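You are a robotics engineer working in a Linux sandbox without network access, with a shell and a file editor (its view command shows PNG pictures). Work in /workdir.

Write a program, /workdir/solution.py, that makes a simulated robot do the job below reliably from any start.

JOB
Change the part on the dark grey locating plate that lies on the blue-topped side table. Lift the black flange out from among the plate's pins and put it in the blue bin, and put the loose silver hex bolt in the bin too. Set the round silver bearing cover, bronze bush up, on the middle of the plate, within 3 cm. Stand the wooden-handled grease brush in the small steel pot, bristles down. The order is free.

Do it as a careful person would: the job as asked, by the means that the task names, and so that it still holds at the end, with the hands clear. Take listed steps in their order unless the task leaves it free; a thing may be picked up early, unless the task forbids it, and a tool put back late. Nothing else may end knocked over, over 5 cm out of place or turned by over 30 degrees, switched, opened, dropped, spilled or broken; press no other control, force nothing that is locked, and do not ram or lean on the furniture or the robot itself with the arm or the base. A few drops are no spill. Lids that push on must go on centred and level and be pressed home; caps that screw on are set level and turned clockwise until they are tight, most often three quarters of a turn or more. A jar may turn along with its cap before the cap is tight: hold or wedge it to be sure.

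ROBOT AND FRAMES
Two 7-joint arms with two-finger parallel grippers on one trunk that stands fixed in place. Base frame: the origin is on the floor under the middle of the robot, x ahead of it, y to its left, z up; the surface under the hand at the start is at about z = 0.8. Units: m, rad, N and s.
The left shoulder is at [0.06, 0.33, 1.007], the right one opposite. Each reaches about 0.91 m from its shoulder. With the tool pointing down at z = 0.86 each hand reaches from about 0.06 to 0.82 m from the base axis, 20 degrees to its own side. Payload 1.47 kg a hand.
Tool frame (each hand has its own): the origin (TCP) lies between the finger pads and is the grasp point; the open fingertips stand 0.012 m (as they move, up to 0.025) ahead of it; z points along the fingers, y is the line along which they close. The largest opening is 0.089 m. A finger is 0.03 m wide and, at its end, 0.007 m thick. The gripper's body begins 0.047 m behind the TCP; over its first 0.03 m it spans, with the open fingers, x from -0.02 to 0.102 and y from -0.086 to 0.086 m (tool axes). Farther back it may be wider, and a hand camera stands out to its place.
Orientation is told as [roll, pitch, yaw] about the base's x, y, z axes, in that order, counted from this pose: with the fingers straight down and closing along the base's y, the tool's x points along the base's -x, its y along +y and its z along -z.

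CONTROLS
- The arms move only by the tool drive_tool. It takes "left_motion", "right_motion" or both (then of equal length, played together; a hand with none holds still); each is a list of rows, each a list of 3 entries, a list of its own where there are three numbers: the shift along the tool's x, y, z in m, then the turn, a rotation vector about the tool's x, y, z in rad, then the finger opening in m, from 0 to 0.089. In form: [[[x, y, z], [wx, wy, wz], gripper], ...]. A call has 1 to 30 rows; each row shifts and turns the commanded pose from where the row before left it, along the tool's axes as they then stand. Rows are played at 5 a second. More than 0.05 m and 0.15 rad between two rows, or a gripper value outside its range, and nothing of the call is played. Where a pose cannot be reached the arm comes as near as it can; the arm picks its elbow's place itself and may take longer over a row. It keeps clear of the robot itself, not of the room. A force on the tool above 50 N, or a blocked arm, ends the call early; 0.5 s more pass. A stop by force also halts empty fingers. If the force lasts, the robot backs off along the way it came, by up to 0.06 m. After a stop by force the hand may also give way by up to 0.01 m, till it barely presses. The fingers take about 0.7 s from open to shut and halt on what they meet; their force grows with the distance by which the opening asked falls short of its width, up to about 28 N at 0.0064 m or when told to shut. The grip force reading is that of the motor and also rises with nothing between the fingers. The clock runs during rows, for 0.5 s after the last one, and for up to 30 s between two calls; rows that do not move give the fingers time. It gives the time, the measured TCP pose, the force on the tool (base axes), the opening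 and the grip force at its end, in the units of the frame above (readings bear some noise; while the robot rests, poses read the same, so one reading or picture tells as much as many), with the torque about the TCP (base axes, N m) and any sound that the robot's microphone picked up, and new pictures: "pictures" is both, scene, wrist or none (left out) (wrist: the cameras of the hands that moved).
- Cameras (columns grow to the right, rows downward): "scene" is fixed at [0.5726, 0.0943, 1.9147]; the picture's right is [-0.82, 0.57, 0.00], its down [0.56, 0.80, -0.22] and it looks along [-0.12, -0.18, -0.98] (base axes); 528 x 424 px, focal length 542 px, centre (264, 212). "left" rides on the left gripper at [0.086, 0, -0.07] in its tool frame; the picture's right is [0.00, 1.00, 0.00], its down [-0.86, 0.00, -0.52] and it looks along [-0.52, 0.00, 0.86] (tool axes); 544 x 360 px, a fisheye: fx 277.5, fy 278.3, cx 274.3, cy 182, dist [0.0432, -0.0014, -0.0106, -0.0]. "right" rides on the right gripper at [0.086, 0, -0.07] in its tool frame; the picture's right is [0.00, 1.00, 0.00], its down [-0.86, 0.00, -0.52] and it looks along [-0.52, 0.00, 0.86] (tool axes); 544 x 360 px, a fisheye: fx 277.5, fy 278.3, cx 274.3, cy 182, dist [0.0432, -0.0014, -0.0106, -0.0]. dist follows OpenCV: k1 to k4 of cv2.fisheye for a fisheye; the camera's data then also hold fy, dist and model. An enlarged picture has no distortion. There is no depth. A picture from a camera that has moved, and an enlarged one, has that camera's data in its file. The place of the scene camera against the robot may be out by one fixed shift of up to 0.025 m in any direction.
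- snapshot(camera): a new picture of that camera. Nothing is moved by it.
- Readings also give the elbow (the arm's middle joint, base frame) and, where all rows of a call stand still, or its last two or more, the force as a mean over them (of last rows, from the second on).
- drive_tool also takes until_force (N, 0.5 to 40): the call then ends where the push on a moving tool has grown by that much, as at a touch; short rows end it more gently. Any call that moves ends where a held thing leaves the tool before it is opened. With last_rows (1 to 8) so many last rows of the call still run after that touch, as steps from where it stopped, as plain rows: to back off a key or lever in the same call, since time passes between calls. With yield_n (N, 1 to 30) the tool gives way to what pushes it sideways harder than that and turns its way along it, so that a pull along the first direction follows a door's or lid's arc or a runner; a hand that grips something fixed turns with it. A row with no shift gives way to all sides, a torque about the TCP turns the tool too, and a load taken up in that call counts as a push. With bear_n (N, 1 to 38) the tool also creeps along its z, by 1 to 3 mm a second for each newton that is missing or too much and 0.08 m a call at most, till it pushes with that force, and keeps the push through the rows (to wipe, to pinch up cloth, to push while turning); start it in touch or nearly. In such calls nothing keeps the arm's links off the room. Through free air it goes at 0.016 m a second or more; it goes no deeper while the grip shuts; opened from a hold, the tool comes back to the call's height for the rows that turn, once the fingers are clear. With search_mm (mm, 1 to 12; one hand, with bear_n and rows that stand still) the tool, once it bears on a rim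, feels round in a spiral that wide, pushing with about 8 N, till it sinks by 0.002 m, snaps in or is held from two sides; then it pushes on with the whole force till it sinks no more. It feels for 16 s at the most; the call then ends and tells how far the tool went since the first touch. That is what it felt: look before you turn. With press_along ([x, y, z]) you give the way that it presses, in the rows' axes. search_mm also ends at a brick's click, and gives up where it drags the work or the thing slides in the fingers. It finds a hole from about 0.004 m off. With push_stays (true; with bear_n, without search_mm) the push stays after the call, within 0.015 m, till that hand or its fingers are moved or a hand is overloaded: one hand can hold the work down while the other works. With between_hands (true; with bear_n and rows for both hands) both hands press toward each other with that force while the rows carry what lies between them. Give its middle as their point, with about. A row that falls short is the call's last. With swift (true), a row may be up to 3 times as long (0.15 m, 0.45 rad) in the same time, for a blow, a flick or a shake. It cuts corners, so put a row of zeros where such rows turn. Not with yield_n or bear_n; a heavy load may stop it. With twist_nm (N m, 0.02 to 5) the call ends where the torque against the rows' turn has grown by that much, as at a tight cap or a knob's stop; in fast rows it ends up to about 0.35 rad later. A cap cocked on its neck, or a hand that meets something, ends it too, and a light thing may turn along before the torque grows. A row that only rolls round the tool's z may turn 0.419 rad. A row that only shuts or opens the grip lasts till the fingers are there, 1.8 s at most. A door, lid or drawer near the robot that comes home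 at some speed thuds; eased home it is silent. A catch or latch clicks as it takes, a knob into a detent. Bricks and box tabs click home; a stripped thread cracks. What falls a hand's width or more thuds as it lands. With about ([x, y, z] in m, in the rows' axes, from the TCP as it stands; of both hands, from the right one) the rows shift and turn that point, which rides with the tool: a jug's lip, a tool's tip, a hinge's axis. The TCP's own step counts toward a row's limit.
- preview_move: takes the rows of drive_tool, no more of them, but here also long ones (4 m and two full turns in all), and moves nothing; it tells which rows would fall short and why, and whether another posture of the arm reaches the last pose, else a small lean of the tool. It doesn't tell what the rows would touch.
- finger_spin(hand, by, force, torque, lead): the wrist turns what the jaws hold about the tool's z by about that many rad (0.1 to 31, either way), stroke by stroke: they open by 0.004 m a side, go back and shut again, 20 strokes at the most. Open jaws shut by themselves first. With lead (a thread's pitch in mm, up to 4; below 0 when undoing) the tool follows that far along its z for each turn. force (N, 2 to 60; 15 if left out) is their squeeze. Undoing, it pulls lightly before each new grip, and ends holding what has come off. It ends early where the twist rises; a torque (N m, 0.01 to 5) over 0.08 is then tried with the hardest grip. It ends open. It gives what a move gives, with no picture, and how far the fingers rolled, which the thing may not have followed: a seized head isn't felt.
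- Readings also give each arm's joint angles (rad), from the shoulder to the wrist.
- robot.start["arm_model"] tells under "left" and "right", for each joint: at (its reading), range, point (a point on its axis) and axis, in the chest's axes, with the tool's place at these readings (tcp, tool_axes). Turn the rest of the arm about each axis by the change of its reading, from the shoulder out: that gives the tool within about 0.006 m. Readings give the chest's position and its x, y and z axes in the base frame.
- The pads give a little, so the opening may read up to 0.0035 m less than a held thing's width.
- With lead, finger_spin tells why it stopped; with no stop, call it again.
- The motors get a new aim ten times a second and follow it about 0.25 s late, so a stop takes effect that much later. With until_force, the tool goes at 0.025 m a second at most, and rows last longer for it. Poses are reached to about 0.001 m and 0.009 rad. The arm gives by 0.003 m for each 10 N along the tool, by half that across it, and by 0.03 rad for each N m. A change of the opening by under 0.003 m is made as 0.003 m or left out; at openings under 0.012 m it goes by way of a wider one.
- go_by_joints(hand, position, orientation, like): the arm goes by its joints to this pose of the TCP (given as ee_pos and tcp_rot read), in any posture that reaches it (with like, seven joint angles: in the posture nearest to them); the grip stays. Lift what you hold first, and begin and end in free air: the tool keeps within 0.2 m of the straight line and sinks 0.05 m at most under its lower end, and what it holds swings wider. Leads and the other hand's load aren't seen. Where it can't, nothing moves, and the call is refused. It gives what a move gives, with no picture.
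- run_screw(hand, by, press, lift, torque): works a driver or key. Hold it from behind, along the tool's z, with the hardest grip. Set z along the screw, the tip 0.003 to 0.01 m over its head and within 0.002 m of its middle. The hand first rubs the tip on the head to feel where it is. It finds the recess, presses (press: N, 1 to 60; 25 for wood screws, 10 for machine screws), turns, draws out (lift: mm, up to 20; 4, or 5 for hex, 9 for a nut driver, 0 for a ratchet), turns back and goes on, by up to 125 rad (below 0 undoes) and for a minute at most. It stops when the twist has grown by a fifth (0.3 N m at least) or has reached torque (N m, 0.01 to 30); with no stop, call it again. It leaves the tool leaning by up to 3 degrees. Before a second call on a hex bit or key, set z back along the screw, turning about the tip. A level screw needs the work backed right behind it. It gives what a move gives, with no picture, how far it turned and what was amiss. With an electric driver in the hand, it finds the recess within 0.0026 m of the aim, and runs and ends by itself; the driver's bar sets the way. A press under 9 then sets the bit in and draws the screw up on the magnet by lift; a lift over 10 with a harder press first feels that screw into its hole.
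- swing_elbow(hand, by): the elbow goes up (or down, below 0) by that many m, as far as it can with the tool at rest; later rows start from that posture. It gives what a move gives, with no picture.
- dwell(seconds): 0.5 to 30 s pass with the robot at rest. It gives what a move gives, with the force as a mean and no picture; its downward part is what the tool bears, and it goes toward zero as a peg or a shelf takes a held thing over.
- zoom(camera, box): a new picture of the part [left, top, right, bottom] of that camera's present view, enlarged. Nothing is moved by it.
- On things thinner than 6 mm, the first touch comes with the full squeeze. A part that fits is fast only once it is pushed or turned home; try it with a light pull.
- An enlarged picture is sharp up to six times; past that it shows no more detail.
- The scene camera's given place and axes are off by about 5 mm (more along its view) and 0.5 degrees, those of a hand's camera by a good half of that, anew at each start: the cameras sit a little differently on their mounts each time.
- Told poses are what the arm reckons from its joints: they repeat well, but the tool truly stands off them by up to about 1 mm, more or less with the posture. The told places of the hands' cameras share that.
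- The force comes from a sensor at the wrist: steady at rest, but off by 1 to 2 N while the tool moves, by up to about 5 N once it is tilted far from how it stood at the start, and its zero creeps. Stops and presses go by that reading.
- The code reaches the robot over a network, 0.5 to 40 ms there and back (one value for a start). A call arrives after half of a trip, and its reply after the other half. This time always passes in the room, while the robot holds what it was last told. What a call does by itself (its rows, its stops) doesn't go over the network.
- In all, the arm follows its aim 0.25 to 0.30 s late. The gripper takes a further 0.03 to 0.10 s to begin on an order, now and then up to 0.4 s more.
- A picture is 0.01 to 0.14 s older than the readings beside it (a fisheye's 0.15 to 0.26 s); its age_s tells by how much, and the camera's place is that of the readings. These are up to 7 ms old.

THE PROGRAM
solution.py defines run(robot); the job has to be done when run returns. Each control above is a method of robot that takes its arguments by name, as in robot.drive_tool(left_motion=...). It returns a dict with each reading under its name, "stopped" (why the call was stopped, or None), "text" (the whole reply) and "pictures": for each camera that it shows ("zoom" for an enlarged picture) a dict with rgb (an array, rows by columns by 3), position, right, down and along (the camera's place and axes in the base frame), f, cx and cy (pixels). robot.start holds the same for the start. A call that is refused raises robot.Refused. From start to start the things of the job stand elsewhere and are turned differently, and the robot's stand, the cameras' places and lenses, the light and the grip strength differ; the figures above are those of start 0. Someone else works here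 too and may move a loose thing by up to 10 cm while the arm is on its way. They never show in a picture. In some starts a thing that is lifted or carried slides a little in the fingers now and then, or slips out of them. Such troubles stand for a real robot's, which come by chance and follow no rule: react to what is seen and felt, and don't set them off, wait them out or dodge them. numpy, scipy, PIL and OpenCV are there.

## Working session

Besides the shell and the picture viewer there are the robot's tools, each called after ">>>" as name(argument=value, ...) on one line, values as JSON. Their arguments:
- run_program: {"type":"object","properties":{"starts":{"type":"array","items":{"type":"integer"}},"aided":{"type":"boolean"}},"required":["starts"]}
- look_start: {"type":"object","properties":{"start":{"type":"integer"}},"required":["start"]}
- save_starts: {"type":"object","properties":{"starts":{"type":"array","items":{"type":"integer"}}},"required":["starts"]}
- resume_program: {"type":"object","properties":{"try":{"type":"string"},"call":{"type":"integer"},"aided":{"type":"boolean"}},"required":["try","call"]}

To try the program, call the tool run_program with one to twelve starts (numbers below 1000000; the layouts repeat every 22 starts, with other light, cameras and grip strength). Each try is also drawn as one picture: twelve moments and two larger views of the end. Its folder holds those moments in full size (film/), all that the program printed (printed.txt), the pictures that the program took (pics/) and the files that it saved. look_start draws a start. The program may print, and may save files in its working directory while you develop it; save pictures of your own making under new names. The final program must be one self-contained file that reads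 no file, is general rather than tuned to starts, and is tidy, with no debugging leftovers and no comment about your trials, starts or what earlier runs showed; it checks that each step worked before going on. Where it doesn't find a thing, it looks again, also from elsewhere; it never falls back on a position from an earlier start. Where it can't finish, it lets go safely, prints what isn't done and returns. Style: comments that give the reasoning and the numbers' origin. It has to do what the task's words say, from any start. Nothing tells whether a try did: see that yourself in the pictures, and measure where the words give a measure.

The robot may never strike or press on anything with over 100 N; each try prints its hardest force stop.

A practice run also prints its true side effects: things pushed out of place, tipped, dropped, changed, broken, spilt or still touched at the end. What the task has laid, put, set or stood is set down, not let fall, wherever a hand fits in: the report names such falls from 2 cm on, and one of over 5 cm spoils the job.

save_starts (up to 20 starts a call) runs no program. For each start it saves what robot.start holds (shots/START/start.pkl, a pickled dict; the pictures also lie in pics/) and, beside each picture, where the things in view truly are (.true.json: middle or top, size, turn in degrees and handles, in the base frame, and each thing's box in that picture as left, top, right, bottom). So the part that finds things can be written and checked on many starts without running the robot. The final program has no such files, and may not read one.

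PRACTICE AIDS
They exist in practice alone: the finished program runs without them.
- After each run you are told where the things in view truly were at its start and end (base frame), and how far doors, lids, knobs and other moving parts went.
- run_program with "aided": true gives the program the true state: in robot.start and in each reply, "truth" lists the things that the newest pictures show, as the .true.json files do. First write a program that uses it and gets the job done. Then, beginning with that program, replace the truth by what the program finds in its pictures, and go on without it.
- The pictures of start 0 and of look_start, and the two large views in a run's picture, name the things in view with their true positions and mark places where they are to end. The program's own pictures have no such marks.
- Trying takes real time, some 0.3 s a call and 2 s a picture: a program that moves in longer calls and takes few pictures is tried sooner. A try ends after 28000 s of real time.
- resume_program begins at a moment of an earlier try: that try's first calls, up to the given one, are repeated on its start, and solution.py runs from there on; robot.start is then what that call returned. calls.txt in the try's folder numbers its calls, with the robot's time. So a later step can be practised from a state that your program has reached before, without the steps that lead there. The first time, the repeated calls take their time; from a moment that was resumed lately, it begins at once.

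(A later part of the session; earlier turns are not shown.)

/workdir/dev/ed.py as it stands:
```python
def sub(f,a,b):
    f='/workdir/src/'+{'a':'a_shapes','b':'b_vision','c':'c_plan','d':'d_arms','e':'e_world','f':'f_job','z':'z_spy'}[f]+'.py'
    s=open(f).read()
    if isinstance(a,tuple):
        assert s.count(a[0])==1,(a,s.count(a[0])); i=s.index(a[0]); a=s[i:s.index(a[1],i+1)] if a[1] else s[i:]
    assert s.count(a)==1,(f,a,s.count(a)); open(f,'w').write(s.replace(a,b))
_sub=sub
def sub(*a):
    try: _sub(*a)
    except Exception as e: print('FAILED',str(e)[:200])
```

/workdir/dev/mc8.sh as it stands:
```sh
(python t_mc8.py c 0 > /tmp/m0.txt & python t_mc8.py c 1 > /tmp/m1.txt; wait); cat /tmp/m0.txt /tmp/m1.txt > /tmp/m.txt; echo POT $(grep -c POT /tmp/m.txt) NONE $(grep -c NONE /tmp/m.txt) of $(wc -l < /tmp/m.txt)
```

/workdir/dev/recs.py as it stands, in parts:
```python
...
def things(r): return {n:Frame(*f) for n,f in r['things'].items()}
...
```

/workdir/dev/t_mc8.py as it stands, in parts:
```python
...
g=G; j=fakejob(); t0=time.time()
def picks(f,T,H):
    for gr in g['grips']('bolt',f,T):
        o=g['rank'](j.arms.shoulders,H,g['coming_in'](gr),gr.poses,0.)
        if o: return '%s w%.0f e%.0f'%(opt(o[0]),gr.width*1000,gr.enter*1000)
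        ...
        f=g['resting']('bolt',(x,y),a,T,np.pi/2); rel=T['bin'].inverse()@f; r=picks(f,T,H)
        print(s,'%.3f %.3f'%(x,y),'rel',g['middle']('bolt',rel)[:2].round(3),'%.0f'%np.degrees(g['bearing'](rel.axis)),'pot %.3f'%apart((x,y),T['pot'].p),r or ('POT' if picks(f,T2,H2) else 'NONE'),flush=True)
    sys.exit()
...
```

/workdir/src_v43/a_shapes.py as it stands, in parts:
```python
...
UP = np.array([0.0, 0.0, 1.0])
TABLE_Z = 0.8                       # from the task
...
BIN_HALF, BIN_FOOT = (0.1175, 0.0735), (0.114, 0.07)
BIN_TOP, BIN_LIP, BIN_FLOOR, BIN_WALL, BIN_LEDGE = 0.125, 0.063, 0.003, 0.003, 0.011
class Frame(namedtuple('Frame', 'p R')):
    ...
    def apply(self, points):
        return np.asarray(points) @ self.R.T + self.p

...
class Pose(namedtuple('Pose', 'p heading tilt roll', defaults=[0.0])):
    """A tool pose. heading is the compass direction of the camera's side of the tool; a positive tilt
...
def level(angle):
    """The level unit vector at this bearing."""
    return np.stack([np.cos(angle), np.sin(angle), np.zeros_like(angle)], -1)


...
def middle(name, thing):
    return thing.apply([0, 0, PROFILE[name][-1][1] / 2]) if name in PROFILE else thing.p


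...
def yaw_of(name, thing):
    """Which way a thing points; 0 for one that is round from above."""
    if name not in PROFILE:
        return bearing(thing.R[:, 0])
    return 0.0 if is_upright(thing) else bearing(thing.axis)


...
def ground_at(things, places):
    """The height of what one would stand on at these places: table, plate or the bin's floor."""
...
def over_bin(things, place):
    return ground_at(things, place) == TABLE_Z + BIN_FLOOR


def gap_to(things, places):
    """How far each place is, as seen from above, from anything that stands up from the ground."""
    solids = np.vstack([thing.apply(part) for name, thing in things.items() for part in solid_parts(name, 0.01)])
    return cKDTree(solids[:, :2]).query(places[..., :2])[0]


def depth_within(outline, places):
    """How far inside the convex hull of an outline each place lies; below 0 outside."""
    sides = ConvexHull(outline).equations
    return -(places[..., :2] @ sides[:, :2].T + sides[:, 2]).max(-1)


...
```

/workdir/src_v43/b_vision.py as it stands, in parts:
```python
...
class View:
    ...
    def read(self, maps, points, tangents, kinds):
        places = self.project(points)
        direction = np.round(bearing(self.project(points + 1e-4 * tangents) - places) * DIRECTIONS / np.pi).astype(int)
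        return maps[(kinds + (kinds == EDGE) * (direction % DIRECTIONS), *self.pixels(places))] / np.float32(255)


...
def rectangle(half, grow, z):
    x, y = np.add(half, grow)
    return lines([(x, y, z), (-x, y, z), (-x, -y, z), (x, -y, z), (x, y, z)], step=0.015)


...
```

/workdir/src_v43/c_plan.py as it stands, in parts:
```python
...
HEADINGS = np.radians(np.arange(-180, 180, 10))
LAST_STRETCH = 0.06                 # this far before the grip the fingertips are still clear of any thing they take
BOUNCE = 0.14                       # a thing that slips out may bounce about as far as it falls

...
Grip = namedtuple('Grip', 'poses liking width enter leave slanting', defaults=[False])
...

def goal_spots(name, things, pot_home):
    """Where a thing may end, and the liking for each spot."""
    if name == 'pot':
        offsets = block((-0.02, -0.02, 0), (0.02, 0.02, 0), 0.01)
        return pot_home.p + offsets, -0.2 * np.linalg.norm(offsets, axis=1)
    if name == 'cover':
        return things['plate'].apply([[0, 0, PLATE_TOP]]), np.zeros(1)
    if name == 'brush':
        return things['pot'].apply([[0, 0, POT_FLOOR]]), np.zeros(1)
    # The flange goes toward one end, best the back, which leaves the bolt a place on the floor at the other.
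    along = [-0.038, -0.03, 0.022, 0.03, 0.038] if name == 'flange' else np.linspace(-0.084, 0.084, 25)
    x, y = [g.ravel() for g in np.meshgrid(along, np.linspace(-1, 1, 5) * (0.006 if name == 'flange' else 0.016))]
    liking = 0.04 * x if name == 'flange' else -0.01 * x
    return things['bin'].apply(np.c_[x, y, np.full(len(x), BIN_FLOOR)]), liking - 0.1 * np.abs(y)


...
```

```bash
cd /workdir/dev && python - <<'E'
from ed import sub
sub('c',"def goal_spots(name, things, pot_home):",'''def bin_shift(name, things, table):
    """The shift of the bin that most widens its gap to a thing close by, while it stays
    clear of the rest and overhangs the table by 3 cm at most. None if no shift helps."""
    around = {other: thing for other, thing in things.items() if not over_bin(things, middle(other, thing))}
    outline, shifts = things['bin'].apply(rectangle(BIN_HALF, 0, 0)[0]), BIN_LEEWAY * level(HEADINGS)
    moved = outline + shifts[:, None]
    free = (gap_to(around, moved) > 0.01) & (ground_at(around, moved) == TABLE_Z) & (depth_within(table, moved) > -0.03)
    gap, gaps = [gap_to({name: things[name]}, places).min(-1) for places in (outline, moved)]
    gains = (gaps - gap) * free.all(1)
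    # No part of the hand stands out by much more than 0.1, so a wider gap is not what hinders it.
    return shifts[np.argmax(gains)] if name in around and gap < 0.1 and gains.max() > BIN_LEEWAY / 2 else None


def wall_grips(box):
    """Grips on the middle of the bin's side walls, which are nearest to its weight, with the camera either way."""
    sides, turns = np.array(list(product((1, -1), (0, np.pi)))).T
    places = box.apply(np.outer(sides, [0, BIN_HALF[1] - BIN_WALL / 2, 0]) + BIN_TOP * UP)
    return Grip(Pose(places, yaw_of('bin', box) + turns, 0.2), 0.0, BIN_WALL, 0.03, 0.03)


def goal_spots(name, things, pot_home):''')
sub('c',"BOUNCE = 0.14 ","BIN_LEEWAY = 0.035                  # the task allows 5 cm; the rest is for stray nudges\nBOUNCE = 0.14 ")
s=open('t_mc8.py').read()
s=s.replace("        print(s,'%.3f %.3f'%(x,y)","""        sh=g['bin_shift']('bolt',dict(T,bolt=f),j.world.table)
        if not r and sh is not None:
            T3=dict(T,**{n:g['Frame'](T[n].p+sh,T[n].R) for n in('bin','flange')}); r=picks(f,T3,g['HeightMap'](T3))
        print(sh is not None and sh[:2].round(3),s,'%.3f %.3f'%(x,y)""")
open('t_mc8.py','w').write(s)
E
sh mc8.sh; cat /tmp/m.txt
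```

```text
POT 0 NONE 0 of 20
[0.    0.035] 20 0.484 0.000 rel [ 0.025 -0.104] -72 pot 0.070 l 2 h-57 t-5 r0 w10 e46
[0.    0.035] 0 0.320 0.029 rel [-0.075 -0.093] 151 pot 0.118 r 4 h102 t0 r0 w10 e62
[0.    0.035] 0 0.329 0.038 rel [-0.066 -0.084] 164 pot 0.129 r 6 h115 t30 r0 w10 e62
[0.012 0.033] 16 0.433 0.020 rel [0.137 0.072] -102 pot 0.103 l 4 h197 t-30 r0 w10 e48
[0.006 0.034] 16 0.418 0.021 rel [0.14  0.058] -128 pot 0.108 r 2 h81 t-5 r0 w10 e62
[0.035 0.   ] 1 0.407 0.123 rel [-0.117  0.078] 8 pot 0.213 r 2 h129 t-30 r0 w10 e48
[0.027 0.022] 5 0.299 -0.012 rel [-0.138 -0.05 ] 53 pot 0.264 r 4 h49 t-5 r0 w10 e62
[-0.034  0.006] 9 0.490 0.003 rel [-0.136 -0.064] 137 pot 0.060 r 2 h-240 t12 r0 w48 e68
[0.027 0.022] 11 0.436 0.109 rel [ 0.    -0.087] 169 pot 0.348 r 8 h76 t30 r0 w10 e62
[0.012 0.033] 15 0.454 0.014 rel [0.157 0.05 ] 63 pot 0.054 l 2 h-47 t-10 r0 w15 e38
[0.    0.035] 20 0.484 0.000 rel [ 0.025 -0.104] 108 pot 0.070 r 4 h93 t-10 r0 w10 e46
[0.006 0.034] 0 0.326 0.029 rel [-0.069 -0.093] 142 pot 0.120 r 4 h93 t-5 r0 w10 e62
[0.006 0.034] 16 0.359 0.040 rel [ 0.139 -0.004] -57 pot 0.153 l 10 h-163 t-30 r0 w10 e38
[0.012 0.033] 16 0.361 0.036 rel [ 0.141 -0.001] 127 pot 0.149 r 10 h21 t15 r0 w15 e38
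[0.    0.035] 20 0.385 0.014 rel [-0.074 -0.09 ] 141 pot 0.163 r 6 h96 t0 r0 w10 e62
[0.018 0.03 ] 5 0.311 -0.011 rel [-0.128 -0.059] 95 pot 0.253 r 2 h166 t-30 r0 w10 e54
[0.034 0.006] 9 0.477 0.007 rel [-0.139 -0.05 ] 58 pot 0.072 l 4 h206 t-10 r0 w48 e68
[0.034 0.006] 9 0.472 0.010 rel [-0.138 -0.044] 95 pot 0.078 l 4 h190 t-30 r0 w10 e40
[0.    0.035] 13 0.402 0.090 rel [0.063 0.084] 178 pot 0.137 r 2 h39 t30 r0 w10 e62
[0.012 0.033] 15 0.372 0.076 rel [ 0.128 -0.048] -93 pot 0.150 l 2 h187 t-30 r0 w10 e54
```

```bash
cd /workdir && ls && cmp solution.py src_v43/final.py && echo same && wc -l src/*.py && cat build.sh
```

```text
build.sh
dev
pics
runs
shots
solution.py
src
src_v16
src_v21
src_v23
src_v29
src_v30
src_v35
src_v38
src_v41
src_v43
start0
view
same
   266 src/a_shapes.py
   474 src/b_vision.py
   334 src/c_plan.py
   127 src/d_arms.py
   116 src/e_aided.py
   202 src/e_world.py
   387 src/f_job.py
    22 src/z_ends.py
     2 src/z_only.py
    16 src/z_plate.py
    80 src/z_spy.py
    16 src/z_test.py
  2042 total
#!/bin/bash
cd /workdir/src; python - a_shapes.py b_vision.py c_plan.py d_arms.py e_world.py f_job.py $1 <<'P'
import sys,ast
s='\n\n\n'.join(open(f).read().strip('\n') for f in sys.argv[1:])+'\n'; ast.parse(s); open('../solution.py','w').write(s)
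P
wc -l ../solution.py
```

```bash
cd /workdir && cat src/f_job.py
```

```text
# ---------------------------------------------------------------------------
# The job.
# ---------------------------------------------------------------------------

# The flange goes first: it frees the plate and needs the bin's whole width.
# The brush goes last: standing, it is the tallest thing on the table.
# The pot is only handled if a falling part has pushed it out of its place.
GOALS = {'flange': 'bin', 'bolt': 'bin', 'cover': 'plate', 'pot': 'table', 'brush': 'pot'}
ROOMY = 0.006                       # twice the error of a place seen from close by
SIDE_STEP = 0.012                   # a larger change of aim is made from above everything, not down among the things
TRIES = 8                           # for each thing
NUDGE = 6                           # N; a stop on the way in, well over the sensor's 2 N error in motion

Plan = namedtuple('Plan', 'score grip pick put staged')


class Job:
    def __init__(self, robot):
        self.robot, self.arms = robot, Arms(robot)
        self.world = World(robot, self.arms)
        self.order, self.tries = list(GOALS), dict.fromkeys(GOALS, 0)
        self.staged, self.pot_home = set(), None
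        self.random = np.random.default_rng(0)

    # -- getting about

    def hover(self, pose, load=None):
        """The pose straight above at which hand and load clear everything on the table."""
        load = load or self.world.load
        held = [load.in_hand.apply(part) for part in solid_parts(load.name, 0.01)] if load else []
        lowest = pose.frame.apply(np.vstack(hand_parts(0.02, 0.02) + held))[:, 2].min()
        cruise = CRUISE_Z + (0.045 if self.world.standing_brush else 0)     # it stands that much taller than the bin
        return pose.raised(max(0, cruise - lowest))

    def route(self, hand, start, end, load=None):
        """Straight up, then over to above the end."""
        up = self.hover(start, load)
        return [up] + [self.hover(pose, load) for pose in self.arms.arc(hand, up, self.hover(end, load))]

    def rise(self, hand):
        here = self.arms.pose(hand)
        if self.hover(here).p[2] > here.p[2] + 0.005:
            self.arms.go(hand, [self.hover(here)], stride=0.025)

    def travel(self, hand, end):
        self.rise(hand)
        way = self.route(hand, self.arms.pose(hand), end)
        if self.world.load:
            self.arms.go(hand, self.safest(way), stride=0.03)
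        else:
            self.arms.go(hand, way)

    def safest(self, way):
        """The way, bent to keep the load over open table as far as the arm can follow."""
        name, hand, _, in_hand = self.world.load
        track = np.array([middle(name, pose.frame @ in_hand) for pose in way])
        for shifts in bends(name, track, self.world.others(name), self.world.table)[:6]:
            bent = [pose._replace(p=pose.p + shift) for pose, shift in zip(way, shifts)]
            if self.arms.can_follow(hand, bent):
                return bent
        return way

    def park(self):
        for hand in HANDS:
            self.rise(hand)
            self.arms.park(hand)

    def look_from_above(self, place):
        """Bring the nearer hand's camera over a place, looking down from 0.4 over the table. Gives that hand."""
        hand = min(HANDS, key=lambda hand: apart(place, self.arms.shoulders[hand]))
        self.arms.park(HANDS[1 - HANDS.index(hand)])
        shoulder = self.arms.shoulders[hand]
        heading = bearing(place - shoulder)
        # Tilted by 0.35 the camera stands 0.057 beyond the TCP and looks past the open fingers.
        reach = np.clip(apart(place, shoulder) - 0.057, 0.36, 0.65)
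        self.arms.opening[hand] = OPEN
        self.travel(hand, Pose(shoulder + reach * level(heading), heading, 0.35).at_height(PARK_Z))
        return hand

    # -- finding

    def calibrate(self):
        self.park()
        overview = self.world.survey()
        for place in ([0.52, -0.02, TABLE_Z], [0.6, 0.1, TABLE_Z]):
            if self.world.correct_scene_camera(overview, self.look_from_above(np.array(place))):
                break
        self.world.things = {}

    def survey(self):
        """Find everything; what the scene camera misses is looked for from over the bin and four other places."""
        self.park()
        world = self.world
        world.survey()
        places = [world.things['bin'].p] if 'bin' in world.things else []
        for place in places + [np.array([x, y, TABLE_Z]) for y in (0.2, -0.1) for x in (0.4, 0.7)]:
            if all(self.tries.get(name, 0) >= TRIES for name in world.missing()):
                return
            view = world.view(self.look_from_above(place))
            world.find_missing(view, view.camera.p, 0.3)
        world.guess_the_bolt()

    def mind_the_pot(self):
        """After a setback with a heavy part in hand: if the pot has moved meanwhile, remember where it belongs."""
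        before, now = self.world.last_seen.get('pot'), self.world.things.get('pot')
        if before and now and apart(before.p, now.p) > 2 * ROOMY:
            self.pot_home = self.pot_home or before

    def at_goal(self, name):
        things = self.world.things
        if name == 'pot':                   # the task allows 5 cm
            return not self.pot_home or (name in things and apart(things[name].p, self.pot_home.p) < 0.035)
        if name == 'brush':
            return self.world.standing_brush is not None
        if name not in things or GOALS[name] not in things:
            return False
        offset = things[GOALS[name]].inverse().apply(middle(name, things[name]))[:2]
        if name == 'cover':                 # half of the task's 3 cm leaves the rest for the error of the measurement
            return np.hypot(*offset) < 0.015 and not toppled(name, things[name])
        if name == 'flange' and abs(offset[0]) < 0.012 and not self.at_goal('bolt'):
            return False                    # in the bin's very middle it leaves the hand no room to lay the bolt down
        return (np.abs(offset) < BIN_FOOT).all()

    # -- planning

    def whims(self, name, shape):
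        """A little chance in the liking after two tries, so that a way that fails is not tried for ever."""
        return self.random.normal(0, 0.0005 * max(0, self.tries[name] - 2), shape)

    def spots(self, name, staged):
        others = self.world.others(name)
        spots, liking = (free_spots(name, others, self.world.table) if staged else
                         goal_spots(name, others, self.pot_home))
        return spots, liking[:, None] + self.whims(name, len(HEADINGS))

    def plans(self, name):
        """For the best ways of gripping and each hand, the best set-down at the goal and on a free spot."""
        thing, heights = self.world.things[name], HeightMap(self.world.others(name))
        ways = [(grip, rank(self.arms.shoulders, heights, coming_in(grip), grip.poses,
                            grip.liking + self.whims(name, len(grip.poses.p))))
                for grip in grips(name, thing, self.world.things)]
        ways = sorted([way for way in ways if way[1]], key=lambda way: -way[1][0].score)[:16]
        for staged in (False, True):
            spots = self.spots(name, staged)
            for grip, picks in ways:
                shoulders = {pick.hand: self.arms.shoulders[pick.hand] for pick in picks}
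                in_hand = as_gripped(name, grip, picks[0].pose.frame, thing)
                puts = set_downs(shoulders, heights, name, in_hand, grip, *spots)
                for hand in {put.hand for put in puts}:
                    pick, put = [next(option for option in options if option.hand == hand) for options in (picks, puts)]
                    # The hand that is out already is worth a millimetre or two.
                    yield Plan(pick.score + put.score - 0.002 * self.arms.is_parked(hand), grip, pick, put, staged)

    def plan(self, name):
        """The best plan that the arm can follow. Where no one grip suits both ends with room
        to spare, the thing is staged: put down on a free spot, to be gripped anew."""
        def merit(plan):
            detour = plan.staged * (ROOMY if name in self.staged else 0.001)
            return round(min(plan.pick.room, ROOMY) + min(plan.put.room, ROOMY) - detour, 4), plan.score

        for plan in sorted(self.plans(name), key=merit, reverse=True):
            hand, pick, put = plan.pick.hand, plan.pick.pose, plan.put.pose
            self.arms.park(HANDS[1 - HANDS.index(hand)])
            load = Load(name, hand, plan.grip, as_gripped(name, plan.grip, pick.frame, self.world.things[name]))
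            way = [*self.route(hand, self.arms.pose(hand), pick), pick, *self.route(hand, pick, put, load), put]
            if self.arms.can_follow(hand, way):
                return plan
        # The others go first, which may make room, and a closer look may show the millimetres that are missing.
        self.order.sort(key=name.__eq__)
        self.world.look(self.look_from_above(middle(name, self.world.things[name])))
        raise Setback(f'no grip on the {name} is in reach and has room')

    # -- taking up and setting down

    def approach(self, name, plan):
        """Come down round the thing, with a look before each stage and before closing.
        Gives False if the thing or its neighbours are no longer where the plan needs them."""
        hand, planned, before = plan.pick.hand, plan.pick.pose, self.world.things[name]
        for short, allowed in ((LAST_STRETCH, 0.01), (0.0, 0.006), (None, 0.006)):
            last = self.world.things[name]
            self.world.look(hand, name)
            now = self.world.things[name]
            if shifted_by(name, last, now) > allowed or is_upright(now) != is_upright(before):
                return False
            if short is None:
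                return True
            spin = wrap(yaw_of(name, now) - yaw_of(name, before))
            place = middle(name, now) + turn('z', spin) @ (planned.p - middle(name, before))
            aim = planned._replace(p=place, heading=planned.heading + spin)
            room = HeightMap(self.world.others(name)).room_at(coming_in(plan.grip), aim)
            if room < min(plan.pick.room, ROOMY) - 0.0025:
                return False
            way_out = -aim.frame.axis if plan.grip.slanting else UP
            gate, end = [aim._replace(p=place + back * way_out) for back in (LAST_STRETCH, short)]
            self.arms.go(hand, [gate.at_height(self.arms.pose(hand).p[2]), end], until_force=NUDGE)

    def take(self, name):
        """Grip a thing and lift it. Gives whether it is to be staged."""
        for _ in range(5):
            plan = self.plan(name)
            hand, grip = plan.pick.hand, plan.grip
            self.arms.opening[hand] = grip.enter
            self.travel(hand, plan.pick.pose)
            if self.approach(name, plan):
                break
            self.rise(hand)
        else:
            raise Setback(f'the {name} does not stay where it was seen')
        self.staged.discard(name)
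        self.arms.set_fingers(hand, 0.0)
        self.world.load = Load(name, hand, grip, as_gripped(name, grip, self.arms.frame(hand), self.world.things[name]))
        if not self.holding():
            width, self.world.load = self.arms.width(hand), None
            self.arms.set_fingers(hand, grip.enter)
            raise Setback(f'the fingers closed to {width:.3f} m instead of {grip.width:.3f} m')
        del self.world.things[name]
        self.lift()
        return plan.staged

    def lift(self):
        """Near the table's edge the load first goes inward, low down, so that a slip would leave it on the table."""
        name, hand, grip, in_hand = self.world.load
        here = self.arms.pose(hand).raised(0.02)
        steps = np.arange(11) * 0.014       # no longer than the room that is asked for
        shifts = (steps[:, None, None] * level(HEADINGS)).reshape(-1, 3)
        poses = here._replace(p=here.p + shifts, heading=np.full(len(shifts), here.heading))
        points = np.vstack(hand_parts(grip.width, 0.004) + [in_hand.apply(part) for part in solid_parts(name, 0.003)])
        heights = HeightMap(self.world.others(name))
        room, effort = heights.room(points, poses), strain(self.arms.shoulders[hand], heights, poses)
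        free = (room >= np.clip(room[0], ROOMY, 0.014)) & np.isfinite(effort)
        shifts = np.vstack([np.zeros(3), shifts[np.logical_and.accumulate(free.reshape(len(steps), -1)).ravel()]])
        # The round brush goes little along its length, but may roll far to either side.
        spread = BOUNCE * np.array([0.6, 1.6, 0] if name == 'brush' else [1, 1, 0])
        landings = middle(name, here.frame @ in_hand) + (spread * level(HEADINGS)) @ turn('z', here.heading).T
        overhang = -depth_within(self.world.table, shifts[:, None] + landings).min(1).clip(max=0)
        there = here._replace(p=here.p + shifts[np.argmin(5 * overhang + np.linalg.norm(shifts, axis=1))])
        self.arms.go(hand, [here, there, self.hover(there)], stride=0.025)

    def holding(self):
        """Empty fingers shut to under half of the thinnest thing, the bolt's shank. The pads
        give by up to 3.5 mm, and a thing that sits askew reads a little wider."""
        load = self.world.load
        return bool(load) and max(0.005, load.grip.width - 0.008) < self.arms.width(load.hand) < load.grip.width + 0.005

    def choose_set_down(self, staged, chosen):
        """A set-down for the load as it now sits, best the one chosen before; None if there is none."""
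        name, hand, grip, in_hand = self.world.load
        options = set_downs({hand: self.arms.shoulders[hand]}, HeightMap(self.world.others(name)),
                            name, in_hand, grip, *self.spots(name, staged))
        if chosen and options:
            alike = [option for option in options if option.pose.heading == chosen.pose.heading
                     and abs(option.pose.tilt - chosen.pose.tilt) < 0.1
                     and option.room >= min(options[0].room, ROOMY + 0.002) - 0.0025]
            nearest = min(alike, key=lambda option: apart(option.pose.p, chosen.pose.p), default=None)
            if nearest and apart(nearest.pose.p, chosen.pose.p) < SIDE_STEP:
                return nearest
        here = self.arms.pose(hand)
        best_by_heading = {}
        for option in options:
            best_by_heading.setdefault(option.pose.heading, option)
        return next((option for option in list(best_by_heading.values())[:12]
                     if self.arms.can_follow(hand, self.route(hand, here, option.pose) + [option.pose])), None)

    def lower(self, staged):
        """Carry the load over its place and down till it stands. Gives whether that place is a staging spot."""
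        name, hand = self.world.load[:2]
        touch = 10 if name == 'flange' else 4       # most of the flange's 12 N; else twice the sensor's error
        early = 0.015 if name == 'bolt' else 0.008  # how much lower than reckoned it may hang; the bolt isn't measured
        option, touched, blocked = None, False, 0
        for _ in range(14):
            if not self.holding():
                break
            self.world.look(hand, GOALS[name] if option and not staged else None)
            option = self.choose_set_down(staged, option)
            if not option:
                if staged:
                    break
                staged = True
                continue
            here, aim = self.arms.pose(hand), option.pose
            gap = here.p[2] - aim.p[2]
            if touched and gap < early and apart(here.p, aim.p) < 0.02:
                return staged
            # A slide in the fingers can feel like a touch once; a second early touch is something in the way.
            blocked += touched
            if blocked > 1:
                break
            touched = False
            turned = abs(wrap(aim.heading - here.heading)) + abs(aim.tilt - here.tilt)
            if apart(here.p, aim.p) > SIDE_STEP or 0.1 * turned > SIDE_STEP:        # the camera stands out by 0.1
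                self.travel(hand, aim)
                continue
            # The last 2 cm go at 15 mm a second, since a stop takes effect a quarter of a second late.
            last = gap < 0.03
            way = [aim.at_height(here.p[2]), aim.raised(-0.015 if last else 0.02)]
            touched = bool(self.arms.follow(hand, way, stride=0.003 if last else 0.02, until_force=touch))
            if last and not touched:
                break
        raise Setback(f'the {name} ' + ('could not be set down' if self.holding() else 'slipped out of the fingers'))

    def let_go(self):
        _, hand, grip, _ = self.world.load
        self.arms.set_fingers(hand, grip.leave)
        self.world.load = None
        # 0.1 straight up takes the hand clear of even the brush, whose handle ends 0.055 over the grip.
        self.arms.go(hand, [self.arms.pose(hand).raised(0.1)], stride=0.02)

    def transfer(self, name):
        if self.lower(self.take(name)):
            self.staged.add(name)
        self.let_go()

    def room_below(self):
        """Whether hand and load can go straight down to the ground."""
        name, hand, grip, in_hand = self.world.load
        here, others = self.arms.pose(hand), self.world.others(name)
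        load = in_hand.apply(np.vstack(solid_parts(name, 0.003)))
        held = here.frame.apply(load)
        down = here.raised((ground_at(others, held) - held[:, 2]).max())
        return (HeightMap(others).room_at(np.vstack(hand_parts(grip.leave, 0.004) + [load]), down) > 0
                and depth_within(self.world.table, held).min() > 0)

    def empty_hand(self):
        """Set down what a setback has left in the hand: on a free spot, or else straight below. What the
        fingers have caught by another part, like the cover by its bush, is carried no farther than need be."""
        if not self.world.load:
            return
        _, hand, grip, _ = self.world.load
        self.arms.set_fingers(hand, 0.0)    # a stop may have halted them part way
        firm = self.holding()
        self.world.load = self.world.load._replace(grip=grip._replace(width=self.arms.width(hand)))
        if firm or (self.holding() and not self.room_below()):
            with suppress(Setback, self.robot.Refused):
                self.lower(True)
                self.let_go()
        if self.holding():
            self.arms.follow(hand, [self.arms.pose(hand).at_height(TABLE_Z)], stride=0.004, until_force=NUDGE)
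            self.let_go()
        self.world.load = None

    # -- the whole

    def undone(self):
        return [name for name in self.order if not self.at_goal(name)]

    def next_thing(self):
        """The first thing still to do that is found, along with a free place for it; None if there is none."""
        things = self.world.things
        for name in self.undone():
            if {name, GOALS[name]} & set(self.world.missing()):
                self.tries[name] += TRIES // 3
            elif self.tries[name] < TRIES:
                # Flange and cover need 0.098 between their axes.
                if name != 'cover' or 'flange' not in things or apart(things['flange'].p, things['plate'].p) > 0.11:
                    self.tries[name] += 1
                    return name
        return None

    def work(self):
        """Every round begins with empty hands and a survey, which also checks the rounds before it."""
        for _ in range(len(GOALS) * TRIES):
            try:
                heavy = self.world.load and self.world.load.name in ON_SIDE
                self.empty_hand()
                self.survey()
                if heavy:
                    self.mind_the_pot()
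                name = self.next_thing()
                if not name:
                    break
                self.transfer(name)
            except (Setback, self.robot.Refused) as setback:
                print('Setback:', str(setback).split(';')[0])
        self.empty_hand()
        self.park()


def run(robot):
    job = Job(robot)
    try:
        job.calibrate()
        job.work()
    except (Setback, robot.Refused) as setback:
        print('Stopped:', setback)
    for name in job.undone():
        print(f'Not done: the {name} was not seen in its place ({GOALS[name]}).')
```

```bash
cd /workdir && cat src/c_plan.py
```

```text
# ---------------------------------------------------------------------------
# Planning: which grips and set-downs are in reach, and how much room each leaves.
# ---------------------------------------------------------------------------

HANDS = ('right', 'left')
# From the arm model: the wrist joint lies 0.247 behind the TCP and 0.076 beside the tool's
# axis; upper arm and forearm together span 0.649, of which a bent elbow may use 0.635.
WRIST_BACK, WRIST_ASIDE, ARM_SPAN = 0.247, 0.076, 0.635
WRIST_RADIUS = 0.06                 # takes in that joint's housing and the forearm's end
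NEAREST_WRIST = 0.23                # closer to the shoulder's column the arm folds onto itself
NEAREST_OTHER = 0.18                # closer to the other shoulder's column the arms meet
MOST_SPIN = 2.5                     # the last joint ends at 3.05; the rest is for the elbow's swing
MOST_TILT = 1.4                     # nearer to level than this, the forearm comes down among the things
CRUISE_Z = TABLE_Z + BIN_TOP + 0.02         # hand and load cross the table above this
MARGINS = (0.002, 0.004, 0.006, 0.008, 0.01, 0.014, 0.02)
HEADINGS = np.radians(np.arange(-180, 180, 10))
LAST_STRETCH = 0.06                 # this far before the grip the fingertips are still clear of any thing they take
BIN_LEEWAY = 0.035                  # the task allows 5 cm; the rest is for stray nudges
BOUNCE = 0.14                       # a thing that slips out may bounce about as far as it falls

# A family of grips in which the thing sits alike in the hand. width is the thing's width
# between the pads, enter the opening to come in with and leave the one to let go with.
# A slanting grip takes a toppled thing; it comes in along the fingers, past the overhanging disc.
Grip = namedtuple('Grip', 'poses liking width enter leave slanting', defaults=[False])
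Option = namedtuple('Option', 'score room hand pose')


def only(pose):
    """The family of this one pose."""
    return pose._replace(p=pose.p[None], heading=np.array([pose.heading]))


class HeightMap:
    """The top of everything on the table. The hand comes and goes straight up and down,
    so a pose that lies above this map can also be reached without touching anything."""

    CELL, CORNER, SIZE = 0.002, np.array([-0.1, -0.7]), (650, 700)

    def __init__(self, things):
        places = np.moveaxis(np.indices(self.SIZE) + 0.5, 0, -1) * self.CELL + self.CORNER
        ground = ground_at(things, places).astype(np.float32)
        tops = np.zeros(self.SIZE, np.float32)
        for name, frame in things.items():
            x, y, z = frame.apply(np.vstack(solid_parts(name, 0.0013))).T
            np.maximum.at(tops.ravel(), self._cells(x, y), z.astype(np.float32))
        self.grown = []
        for margin in MARGINS:
            n = round(margin / self.CELL)
            disc = (np.hypot(*np.mgrid[-n:n + 1, -n:n + 1]) <= n + 0.01).astype(np.uint8)
            # Things are meant to touch the ground, so it gets no margin upward.
            self.grown.append(np.maximum(cv2.dilate(ground, disc) - 0.002,
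                                         cv2.dilate(tops, disc) + margin).ravel())

    def _cells(self, x, y):
        i = np.clip(((x - self.CORNER[0]) / self.CELL).astype(int), 0, self.SIZE[0] - 1)
        j = np.clip(((y - self.CORNER[1]) / self.CELL).astype(int), 0, self.SIZE[1] - 1)
        return i * self.SIZE[1] + j

    def room(self, points, poses):
        """The largest margin that these tool points keep in each pose; 0 where they would touch."""
        places, headings, tilt, roll = poses
        points = Pose(np.zeros(3), 0.0, tilt, roll).frame.apply(points)
        points = points[points[:, 2] + places[:, 2].min() < self.grown[-1].max()]
        points = points[np.argsort(points[:, 2])]
        underside = np.unique(np.round(points[:, :2] / 0.003), axis=0, return_index=True)[1]
        x, y, z = points[underside].T
        room = np.zeros(len(places))
        for batch in np.array_split(np.arange(len(places)), len(places) // 300 + 1):
            c, s, p = np.cos(headings[batch, None]), np.sin(headings[batch, None]), places[batch]
            cells, heights = self._cells(p[:, :1] + c * x - s * y, p[:, 1:2] + s * x + c * y), p[:, 2:] + z
            for margin, grown in zip(MARGINS, self.grown):
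                free = (heights > grown[cells]).all(1)
                batch, cells, heights = batch[free], cells[free], heights[free]
                room[batch] = margin
        return room

    def room_at(self, points, pose):
        return self.room(points, only(pose))[0]


def strain(shoulder, heights, poses):
    """About 0 for an easy pose, 1 at the edge of what the arm can do, infinite beyond."""
    places, headings, tilt, roll = poses
    along = headed(Pose(np.zeros(3), 0.0, tilt, roll).frame.axis, headings)
    back = places - WRIST_BACK * along - shoulder
    out = level(bearing(back))
    wrist = back - WRIST_ASIDE * unit(out - (out * along).sum(-1, keepdims=True) * along)
    span = np.linalg.norm(wrist + (CRUISE_Z - TABLE_Z) * UP, axis=-1)           # longest on the way in
    worst = np.maximum.reduce([1 + (np.arccos(-along[:, 2].clip(-1)) - MOST_TILT) / 0.2,
                               (np.abs(wrap(headings - bearing(back))) / MOST_SPIN) ** 3,
                               1 + (span - ARM_SPAN) / 0.04,
                               1 + (NEAREST_WRIST - np.hypot(back[:, 0], back[:, 1])) / 0.08,
                               1 + (NEAREST_OTHER - np.hypot(back[:, 0], back[:, 1] + 2 * shoulder[1])) / 0.08,
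                               1 + (np.abs(back[:, 1] + shoulder[1]) - WORK_REACH) / 0.04])
    clear = heights.room(ball(WRIST_RADIUS), Pose(wrist + shoulder, headings, 0.0)) > 0
    return np.where(clear & (worst <= 1), worst, np.inf)


def rank(shoulders, heights, points, poses, liking):
    """The usable poses as options, best first. Scores count in metres of room."""
    def among(which):
        return poses._replace(p=poses.p[which], heading=poses.heading[which])

    strains = {hand: strain(shoulder, heights, poses) for hand, shoulder in shoulders.items()}
    usable = np.flatnonzero(np.isfinite(np.min(list(strains.values()), axis=0)))
    if not len(usable):
        return []
    room, liking = heights.room(points, among(usable)), np.broadcast_to(liking, len(poses.p))
    # The square root makes the first millimetres of room count most.
    options = [Option(np.sqrt(r * MARGINS[-1]) + liking[i] - 0.003 * s[i], r, hand, among(i))
               for hand, s in strains.items() for i, r in zip(usable, room) if r > 0 and np.isfinite(s[i])]
    return sorted(options, key=lambda option: -option.score)


def lowest_fingertip(width, tilt):
    """How far under the TCP the lower corner of a 0.03 wide finger lies."""
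    return finger_reach(width) * np.cos(tilt) + 0.015 * abs(np.sin(tilt))


def low_grip(spot, ground, heading, tilt, liking, width, enter, leave):
    """A grip on something that lies, with the fingertips 1.5 mm over the ground."""
    # Tilted fingers reach down with one corner only, so that corner goes toward the spot.
    corner = finger_reach(width) * np.sin(tilt) - 0.015 * np.cos(tilt) * np.clip(tilt / 0.7, -1, 1)
    place = spot - corner * level(heading)
    place[2] = ground + 0.0015 + lowest_fingertip(width, tilt)
    return Grip(only(Pose(place, heading, tilt)), liking, width, enter, leave)


def righting_grips(name, thing, ground):
    """Grips across a toppled thing's hub or boss, 4 mm clear of its disc, with the camera on either side."""
    radius, disc = PROFILE[name][3]
    for off_axis, side in product(np.radians([20, 40, 60, 70, 80]), (1, -1)):
        tilt, heading = side * (lean_of(thing) - off_axis), bearing(-side * thing.axis)
        pose = Pose(thing.apply([0, 0, disc + 0.004 + lowest_fingertip(2 * radius, off_axis)]), heading, tilt)
        too_low = max(0, ground + 0.003 + lowest_fingertip(2 * radius, tilt) - pose.p[2])
        if abs(tilt) < MOST_TILT:
            place = pose.p - too_low / np.cos(tilt) * pose.frame.axis
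            # The nearer the fingers are to the thing's axis, the nearer to upright they can set it down.
            yield Grip(only(Pose(place, heading, tilt)), -0.004 * off_axis, 2 * radius, 0.076, 0.066, True)


def rim_grips(name, thing):
    """Grips on the raised edge of a toppled thing's disc, with the fingertips 4 mm clear of its hub or boss."""
    hub, disc = PROFILE[name][3]
    for tilt, side in product(np.radians([-30, -15, 0, 15, 30, 40]), (1, -1)):
        heading, roll = bearing(thing.axis) + side * np.pi / 2, side * (lean_of(thing) - np.pi / 2)
        pose = Pose(thing.apply([0, 0, disc / 2]), heading, tilt, roll)
        place = pose.frame.apply([0, 0, -hub - 0.004 - finger_reach(disc)])
        # The more the hand tilts, the more the weight twists the pads. Opened wide, they can leave straight up.
        yield Grip(only(pose._replace(p=place)), -0.006 * abs(tilt), disc, 0.044, 0.066, True)


def shank_grips(bolt, ground):
    """Grips across a bolt that lies."""
    for heading, tilt in product(bearing(bolt.axis) + np.r_[0, np.pi], np.radians([-30, -20, -10, -5, 0, 15, 30, 45])):
        # Askew, the fingers open wider and swing the bolt into line as they close.
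        for skew, enter in product(np.radians([-45, -30, -15, 0, 15, 30, 45]), (0.038, 0.024)):
            yield low_grip(bolt.apply([0, 0, 0.029]), ground, heading + skew, tilt,
                           0.3 * (enter - 0.038) - 0.008 * abs(tilt) - 0.012 * abs(skew),
                           0.01, round(enter + 0.03 * abs(skew), 3), 0.021)
        # By head or tip, for a bolt whose other end lies against or on something. The width is between the two.
        for station in (0.004, 0.044):
            yield low_grip(bolt.apply([0, 0, station]), ground, heading, tilt,
                           -0.012 - 0.008 * abs(tilt), 0.015, 0.038, 0.028)


def end_to_end_grips(bolt, ground):
    """Grips for a bolt that lies close along a wall, where no finger fits behind it. The pads may be off
    its line or askew, as long as they reach down to 7 mm at both its ends: 3 mm under the top of its tip."""
    ends = bolt.apply([[0, 0, 0], [0, 0, 0.048]]) * [1, 1, 0] + (ground + 0.007) * UP
    for side, skew, tilt, aside in product((-np.pi / 2, np.pi / 2), np.radians(np.arange(-30, 31, 7.5)),
                                           np.radians([-30, -22, -10, 0, 12, 30, 45]), np.arange(-3, 4) * 0.004):
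        heading = bearing(bolt.axis) + side + skew
        liking = -0.006 - 0.006 * abs(tilt) - 0.012 * abs(skew) - 0.2 * abs(aside)
        grip = low_grip(ends.mean(0) + aside * level(heading), ground, heading, tilt, liking, 0.048, 0.068, 0.058)
        x, _, z = Pose(grip.poses.p[0], heading, tilt).frame.inverse().apply(ends).T
        if np.abs(x).max() < 0.014 and z.max() < finger_reach(grip.width):
            yield grip


def grips(name, thing, things):
    """The ways to take hold of a thing."""
    ground, along = float(ground_at(things, middle(name, thing))), bearing(thing.axis)
    in_bin = over_bin(things, middle(name, thing))
    raised = 0.04 * np.hypot(*thing.axis[:2])           # a leaning disc is this much higher under an open finger
    if toppled(name, thing):
        yield from righting_grips(name, thing, ground)
        yield from rim_grips(name, thing)
    elif name == 'flange':
        # The firmest grip takes the whole hub, with the fingertips 3 mm over the disc.
        for tilt in np.radians([10, 20, 27, 34, 42, 50]):
            hub = thing.apply([0, 0, 0.015 + raised + lowest_fingertip(0.048, tilt)])
            places = hub - 0.005 * np.sin(tilt) * level(HEADINGS)
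            yield Grip(Pose(places, HEADINGS, tilt), 0.004 - 0.004 * tilt, 0.048, 0.072, 0.062)
        # For the bin the pads take only the hub's upper 25 mm. That, and the TCP standing 6 mm past the
        # hub's axis, keeps palm and camera off the walls; the knuckles can spare 3.5 mm a side to open.
        places = thing.apply([0, 0, max(0.054, 0.042 + raised)]) + 0.006 * level(HEADINGS)
        for tilt in np.radians([8, 14, 20, 27]):
            yield Grip(Pose(places, HEADINGS, tilt), -0.004 * tilt, 0.048, 0.058 if in_bin else 0.072, 0.055)
    elif name in ('cover', 'pot'):
        # The cover by its boss, with the fingertips 3 mm over the disc; the bush slides, so it is left alone.
        # The pot, which is just as wide, by its upper 30 mm.
        for tilt in np.radians([10, 20, 28, 35, 42]):
            place = thing.apply([0, 0, (0.05 if name == 'pot' else 0.011) + raised + lowest_fingertip(0.052, tilt)])
            yield Grip(Pose(np.tile(place, (len(HEADINGS), 1)), HEADINGS, tilt), -0.004 * tilt, 0.052, 0.076, 0.066)
    elif name == 'brush':
        # Leaning toward the bristles shares the quarter turn that stands the brush up between grip
        # and set-down. 0.11 from the bristles' end, the fingers stay over the 0.08 high pot.
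        for station, tilt in product((0.11, 0.125), np.radians([20, 30, 40, 50])):
            liking = -0.2 * (station - 0.11) - 0.005 * abs(tilt - 0.7)
            yield low_grip(thing.apply([0, 0, station]), ground, along + np.pi, tilt, liking, 0.02, 0.042, 0.06)
        # Out of a tight place any grip on ferrule (0.024 thick) or handle will do, to lay it down elsewhere.
        for station, side, tilt, enter in product((0.03, 0.06, 0.09, 0.12, 0.15), (0, np.pi),
                                                  np.radians([-30, -15, 0, 20, 40, 55]), (0.042, 0.032)):
            liking = 0.3 * (enter - 0.042) - 0.002 * abs(tilt) - 0.01
            yield low_grip(thing.apply([0, 0, station]), ground, along + side, tilt, liking, 0.022, enter, 0.06)
    elif is_upright(thing):
        # A bolt that stands is taken by its shank, with the fingertips 6 mm over its head.
        for tilt in np.radians([-20, -10, 0, 15, 30]):
            places = thing.apply([0, 0, 0.014 + lowest_fingertip(0.01, tilt)]) - 0.01 * np.sin(tilt) * level(HEADINGS)
            yield Grip(Pose(places, HEADINGS, tilt), -0.008 * abs(tilt), 0.01, 0.038, 0.021)
    else:
        yield from shank_grips(thing, ground)
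        yield from end_to_end_grips(thing, ground)


def coming_in(grip):
    """The points that the open hand passes through on its way to a grip, other than those straight above."""
    hand = np.vstack(hand_parts(grip.enter, 0.004))
    return np.vstack([hand - [0, 0, back] for back in spaced(0, LAST_STRETCH * grip.slanting, 0.02)])


def endwise(in_hand):
    """Whether the pads close along the thing's axis rather than across it."""
    return abs(in_hand.axis[1]) > 0.9


def as_gripped(name, grip, tool, thing):
    """The thing in the tool's frame once the fingers have closed: they centre it and swing it into line."""
    in_hand = tool.inverse() @ thing
    line = in_hand.axis * ([0, 1, 0] if endwise(in_hand) else [1, 0, 1])
    swing = Rotation.align_vectors(line, in_hand.axis)[0].as_matrix()
    centre = in_hand.apply([0, 0, grip.width / 2]) if endwise(in_hand) else middle(name, in_hand)
    return Frame(centre * [1, 0, 1] - swing @ centre, swing) @ in_hand


def free_spots(name, things, table):
    """Places on the table to put a thing down between two grips, and the liking for each."""
    grid = np.mgrid[0.3:0.75:0.015, -0.35:0.35:0.015].reshape(2, -1).T
    radius, gap, depth = LEVER.get(name, radius_of(name)), gap_to(things, grid), depth_within(table, grid)
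    flat = ground_at(things, grid[:, None] + (radius + 0.02) * level(HEADINGS)[:, :2]).max(1) == TABLE_Z
    # Open fingers need up to 0.1 around them, and a thing that falls may bounce as far toward the table's edge.
    liking = 0.2 * np.minimum(gap - 0.1, 0) + 0.1 * np.minimum(depth - 0.12, 0)
    liking -= 0.02 * np.hypot(grid[:, 0] - 0.45, grid[:, 1])        # both arms reach well round (0.45, 0)
    best = [i for i in np.argsort(-liking) if flat[i] and depth[i] > radius + 0.02][:25]
    return np.c_[grid[best], np.full(len(best), TABLE_Z)], liking[best]


def bends(name, track, things, table):
    """Sideways shifts for the places along a load's track, best first. A load should pass over open table,
    where a slip does no harm; over another thing it could topple, or topple that."""
    phase, aside = np.linspace(0, np.pi, len(track)), np.cross(UP, track[-1] - track[0])
    shifts = np.array([np.outer(bow * np.sin(phase) + wave * np.sin(2 * phase), aside)
                       for bow, wave in product(np.linspace(-0.6, 0.6, 13), np.linspace(-0.3, 0.3, 7))])
    tracks = track + shifts
    places, lengths = (tracks[:, 1:] + tracks[:, :-1]) / 2, np.linalg.norm(np.diff(tracks, axis=1), axis=2)
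    harm = ramp(gap_to(things, places) - radius_of(name), 0.03, -0.01) + ramp(depth_within(table, places), BOUNCE, 0)
    # A stretch in harm's way is worth a detour five times as long.
    return shifts[np.argsort(((1 + 5 * harm) * lengths).sum(1))]


def bin_shift(name, things, table):
    """The shift of the bin that most widens its gap to a thing close by, while it stays
    clear of the rest and overhangs the table by 3 cm at most. None if no shift helps."""
    around = {other: thing for other, thing in things.items() if not over_bin(things, middle(other, thing))}
    outline, shifts = things['bin'].apply(rectangle(BIN_HALF, 0, 0)[0]), BIN_LEEWAY * level(HEADINGS)
    moved = outline + shifts[:, None]
    free = (gap_to(around, moved) > 0.01) & (ground_at(around, moved) == TABLE_Z) & (depth_within(table, moved) > -0.03)
    gap, gaps = [gap_to({name: things[name]}, places).min(-1) for places in (outline, moved)]
    gains = (gaps - gap) * free.all(1)
    # No part of the hand stands out by much more than 0.1, so a wider gap is not what hinders it.
    return shifts[np.argmax(gains)] if name in around and gap < 0.1 and gains.max() > BIN_LEEWAY / 2 else None


def wall_grips(box):
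    """Grips on the middle of the bin's side walls, which are nearest to its weight, with the camera either way."""
    sides, turns = np.array(list(product((1, -1), (0, np.pi)))).T
    places = box.apply(np.outer(sides, [0, BIN_HALF[1] - BIN_WALL / 2, 0]) + BIN_TOP * UP)
    return Grip(Pose(places, yaw_of('bin', box) + turns, 0.2), 0.0, BIN_WALL, 0.03, 0.03)


def goal_spots(name, things, pot_home):
    """Where a thing may end, and the liking for each spot."""
    if name == 'pot':
        offsets = block((-0.02, -0.02, 0), (0.02, 0.02, 0), 0.01)
        return pot_home.p + offsets, -0.2 * np.linalg.norm(offsets, axis=1)
    if name == 'cover':
        return things['plate'].apply([[0, 0, PLATE_TOP]]), np.zeros(1)
    if name == 'brush':
        return things['pot'].apply([[0, 0, POT_FLOOR]]), np.zeros(1)
    # The flange goes toward one end, best the back, which leaves the bolt a place on the floor at the other.
    along = [-0.038, -0.03, 0.022, 0.03, 0.038] if name == 'flange' else np.linspace(-0.084, 0.084, 25)
    x, y = [g.ravel() for g in np.meshgrid(along, np.linspace(-1, 1, 5) * (0.006 if name == 'flange' else 0.016))]
    liking = 0.04 * x if name == 'flange' else -0.01 * x
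    return things['bin'].apply(np.c_[x, y, np.full(len(x), BIN_FLOOR)]), liking - 0.1 * np.abs(y)


def set_downs(shoulders, heights, name, in_hand, grip, spots, liking):
    """Options for setting the held thing down on one of the spots. liking has a row for each spot."""
    final = (spots[:, 2] > TABLE_Z).any()
    into_pot = final and name == 'brush'
    if not len(spots) or (final and name == 'cover' and endwise(in_hand)):      # only the flange may end on its side
        return []
    tilt, roll, upright = grip.poses.tilt, 0.0, np.arctan2(in_hand.axis[0], -in_hand.axis[2])
    if name in LYING:                       # unless it goes into the pot, it is laid down as it lay
        tilt = upright if into_pot else tilt
    elif endwise(in_hand):                  # held by its rim, it is laid on its side
        roll = np.sign(in_hand.axis[1]) * (ON_SIDE[name] - np.pi / 2)
    elif grip.slanting:
        # Beyond these tilts the camera or the wrist would meet the table. Let go, the thing rocks the rest of the way.
        tilt = np.clip(upright, -0.85, 1.0)
    else:
        # After a slide it is turned back upright, but by 0.2 at most: beyond that it
        # hangs loosely, would only swing back, and rights itself as it lands.
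        tilt = np.clip(upright, tilt - 0.2, tilt + 0.2)
    load = in_hand.apply(np.vstack(solid_parts(name, 0.003)))
    tilted = Pose(np.zeros(3), 0.0, tilt, roll).frame
    foot = tilted.apply(middle(name, in_hand))
    foot[2] = tilted.apply(load)[:, 2].min()
    poses = Pose((spots[:, None] - headed(foot, HEADINGS)).reshape(-1, 3), np.tile(HEADINGS, len(spots)), tilt, roll)
    points = np.vstack(hand_parts(grip.leave, 0.004) + ([] if into_pot else [load]))
    if not final and name != 'bolt':        # handle, hub or boss toward the robot suits the next grip
        liking = liking - 0.008 * headed(tilted.R @ in_hand.axis, HEADINGS)[:, 0]
    return rank(shoulders, heights, points, poses, np.broadcast_to(liking, (len(spots), len(HEADINGS))).ravel())
```

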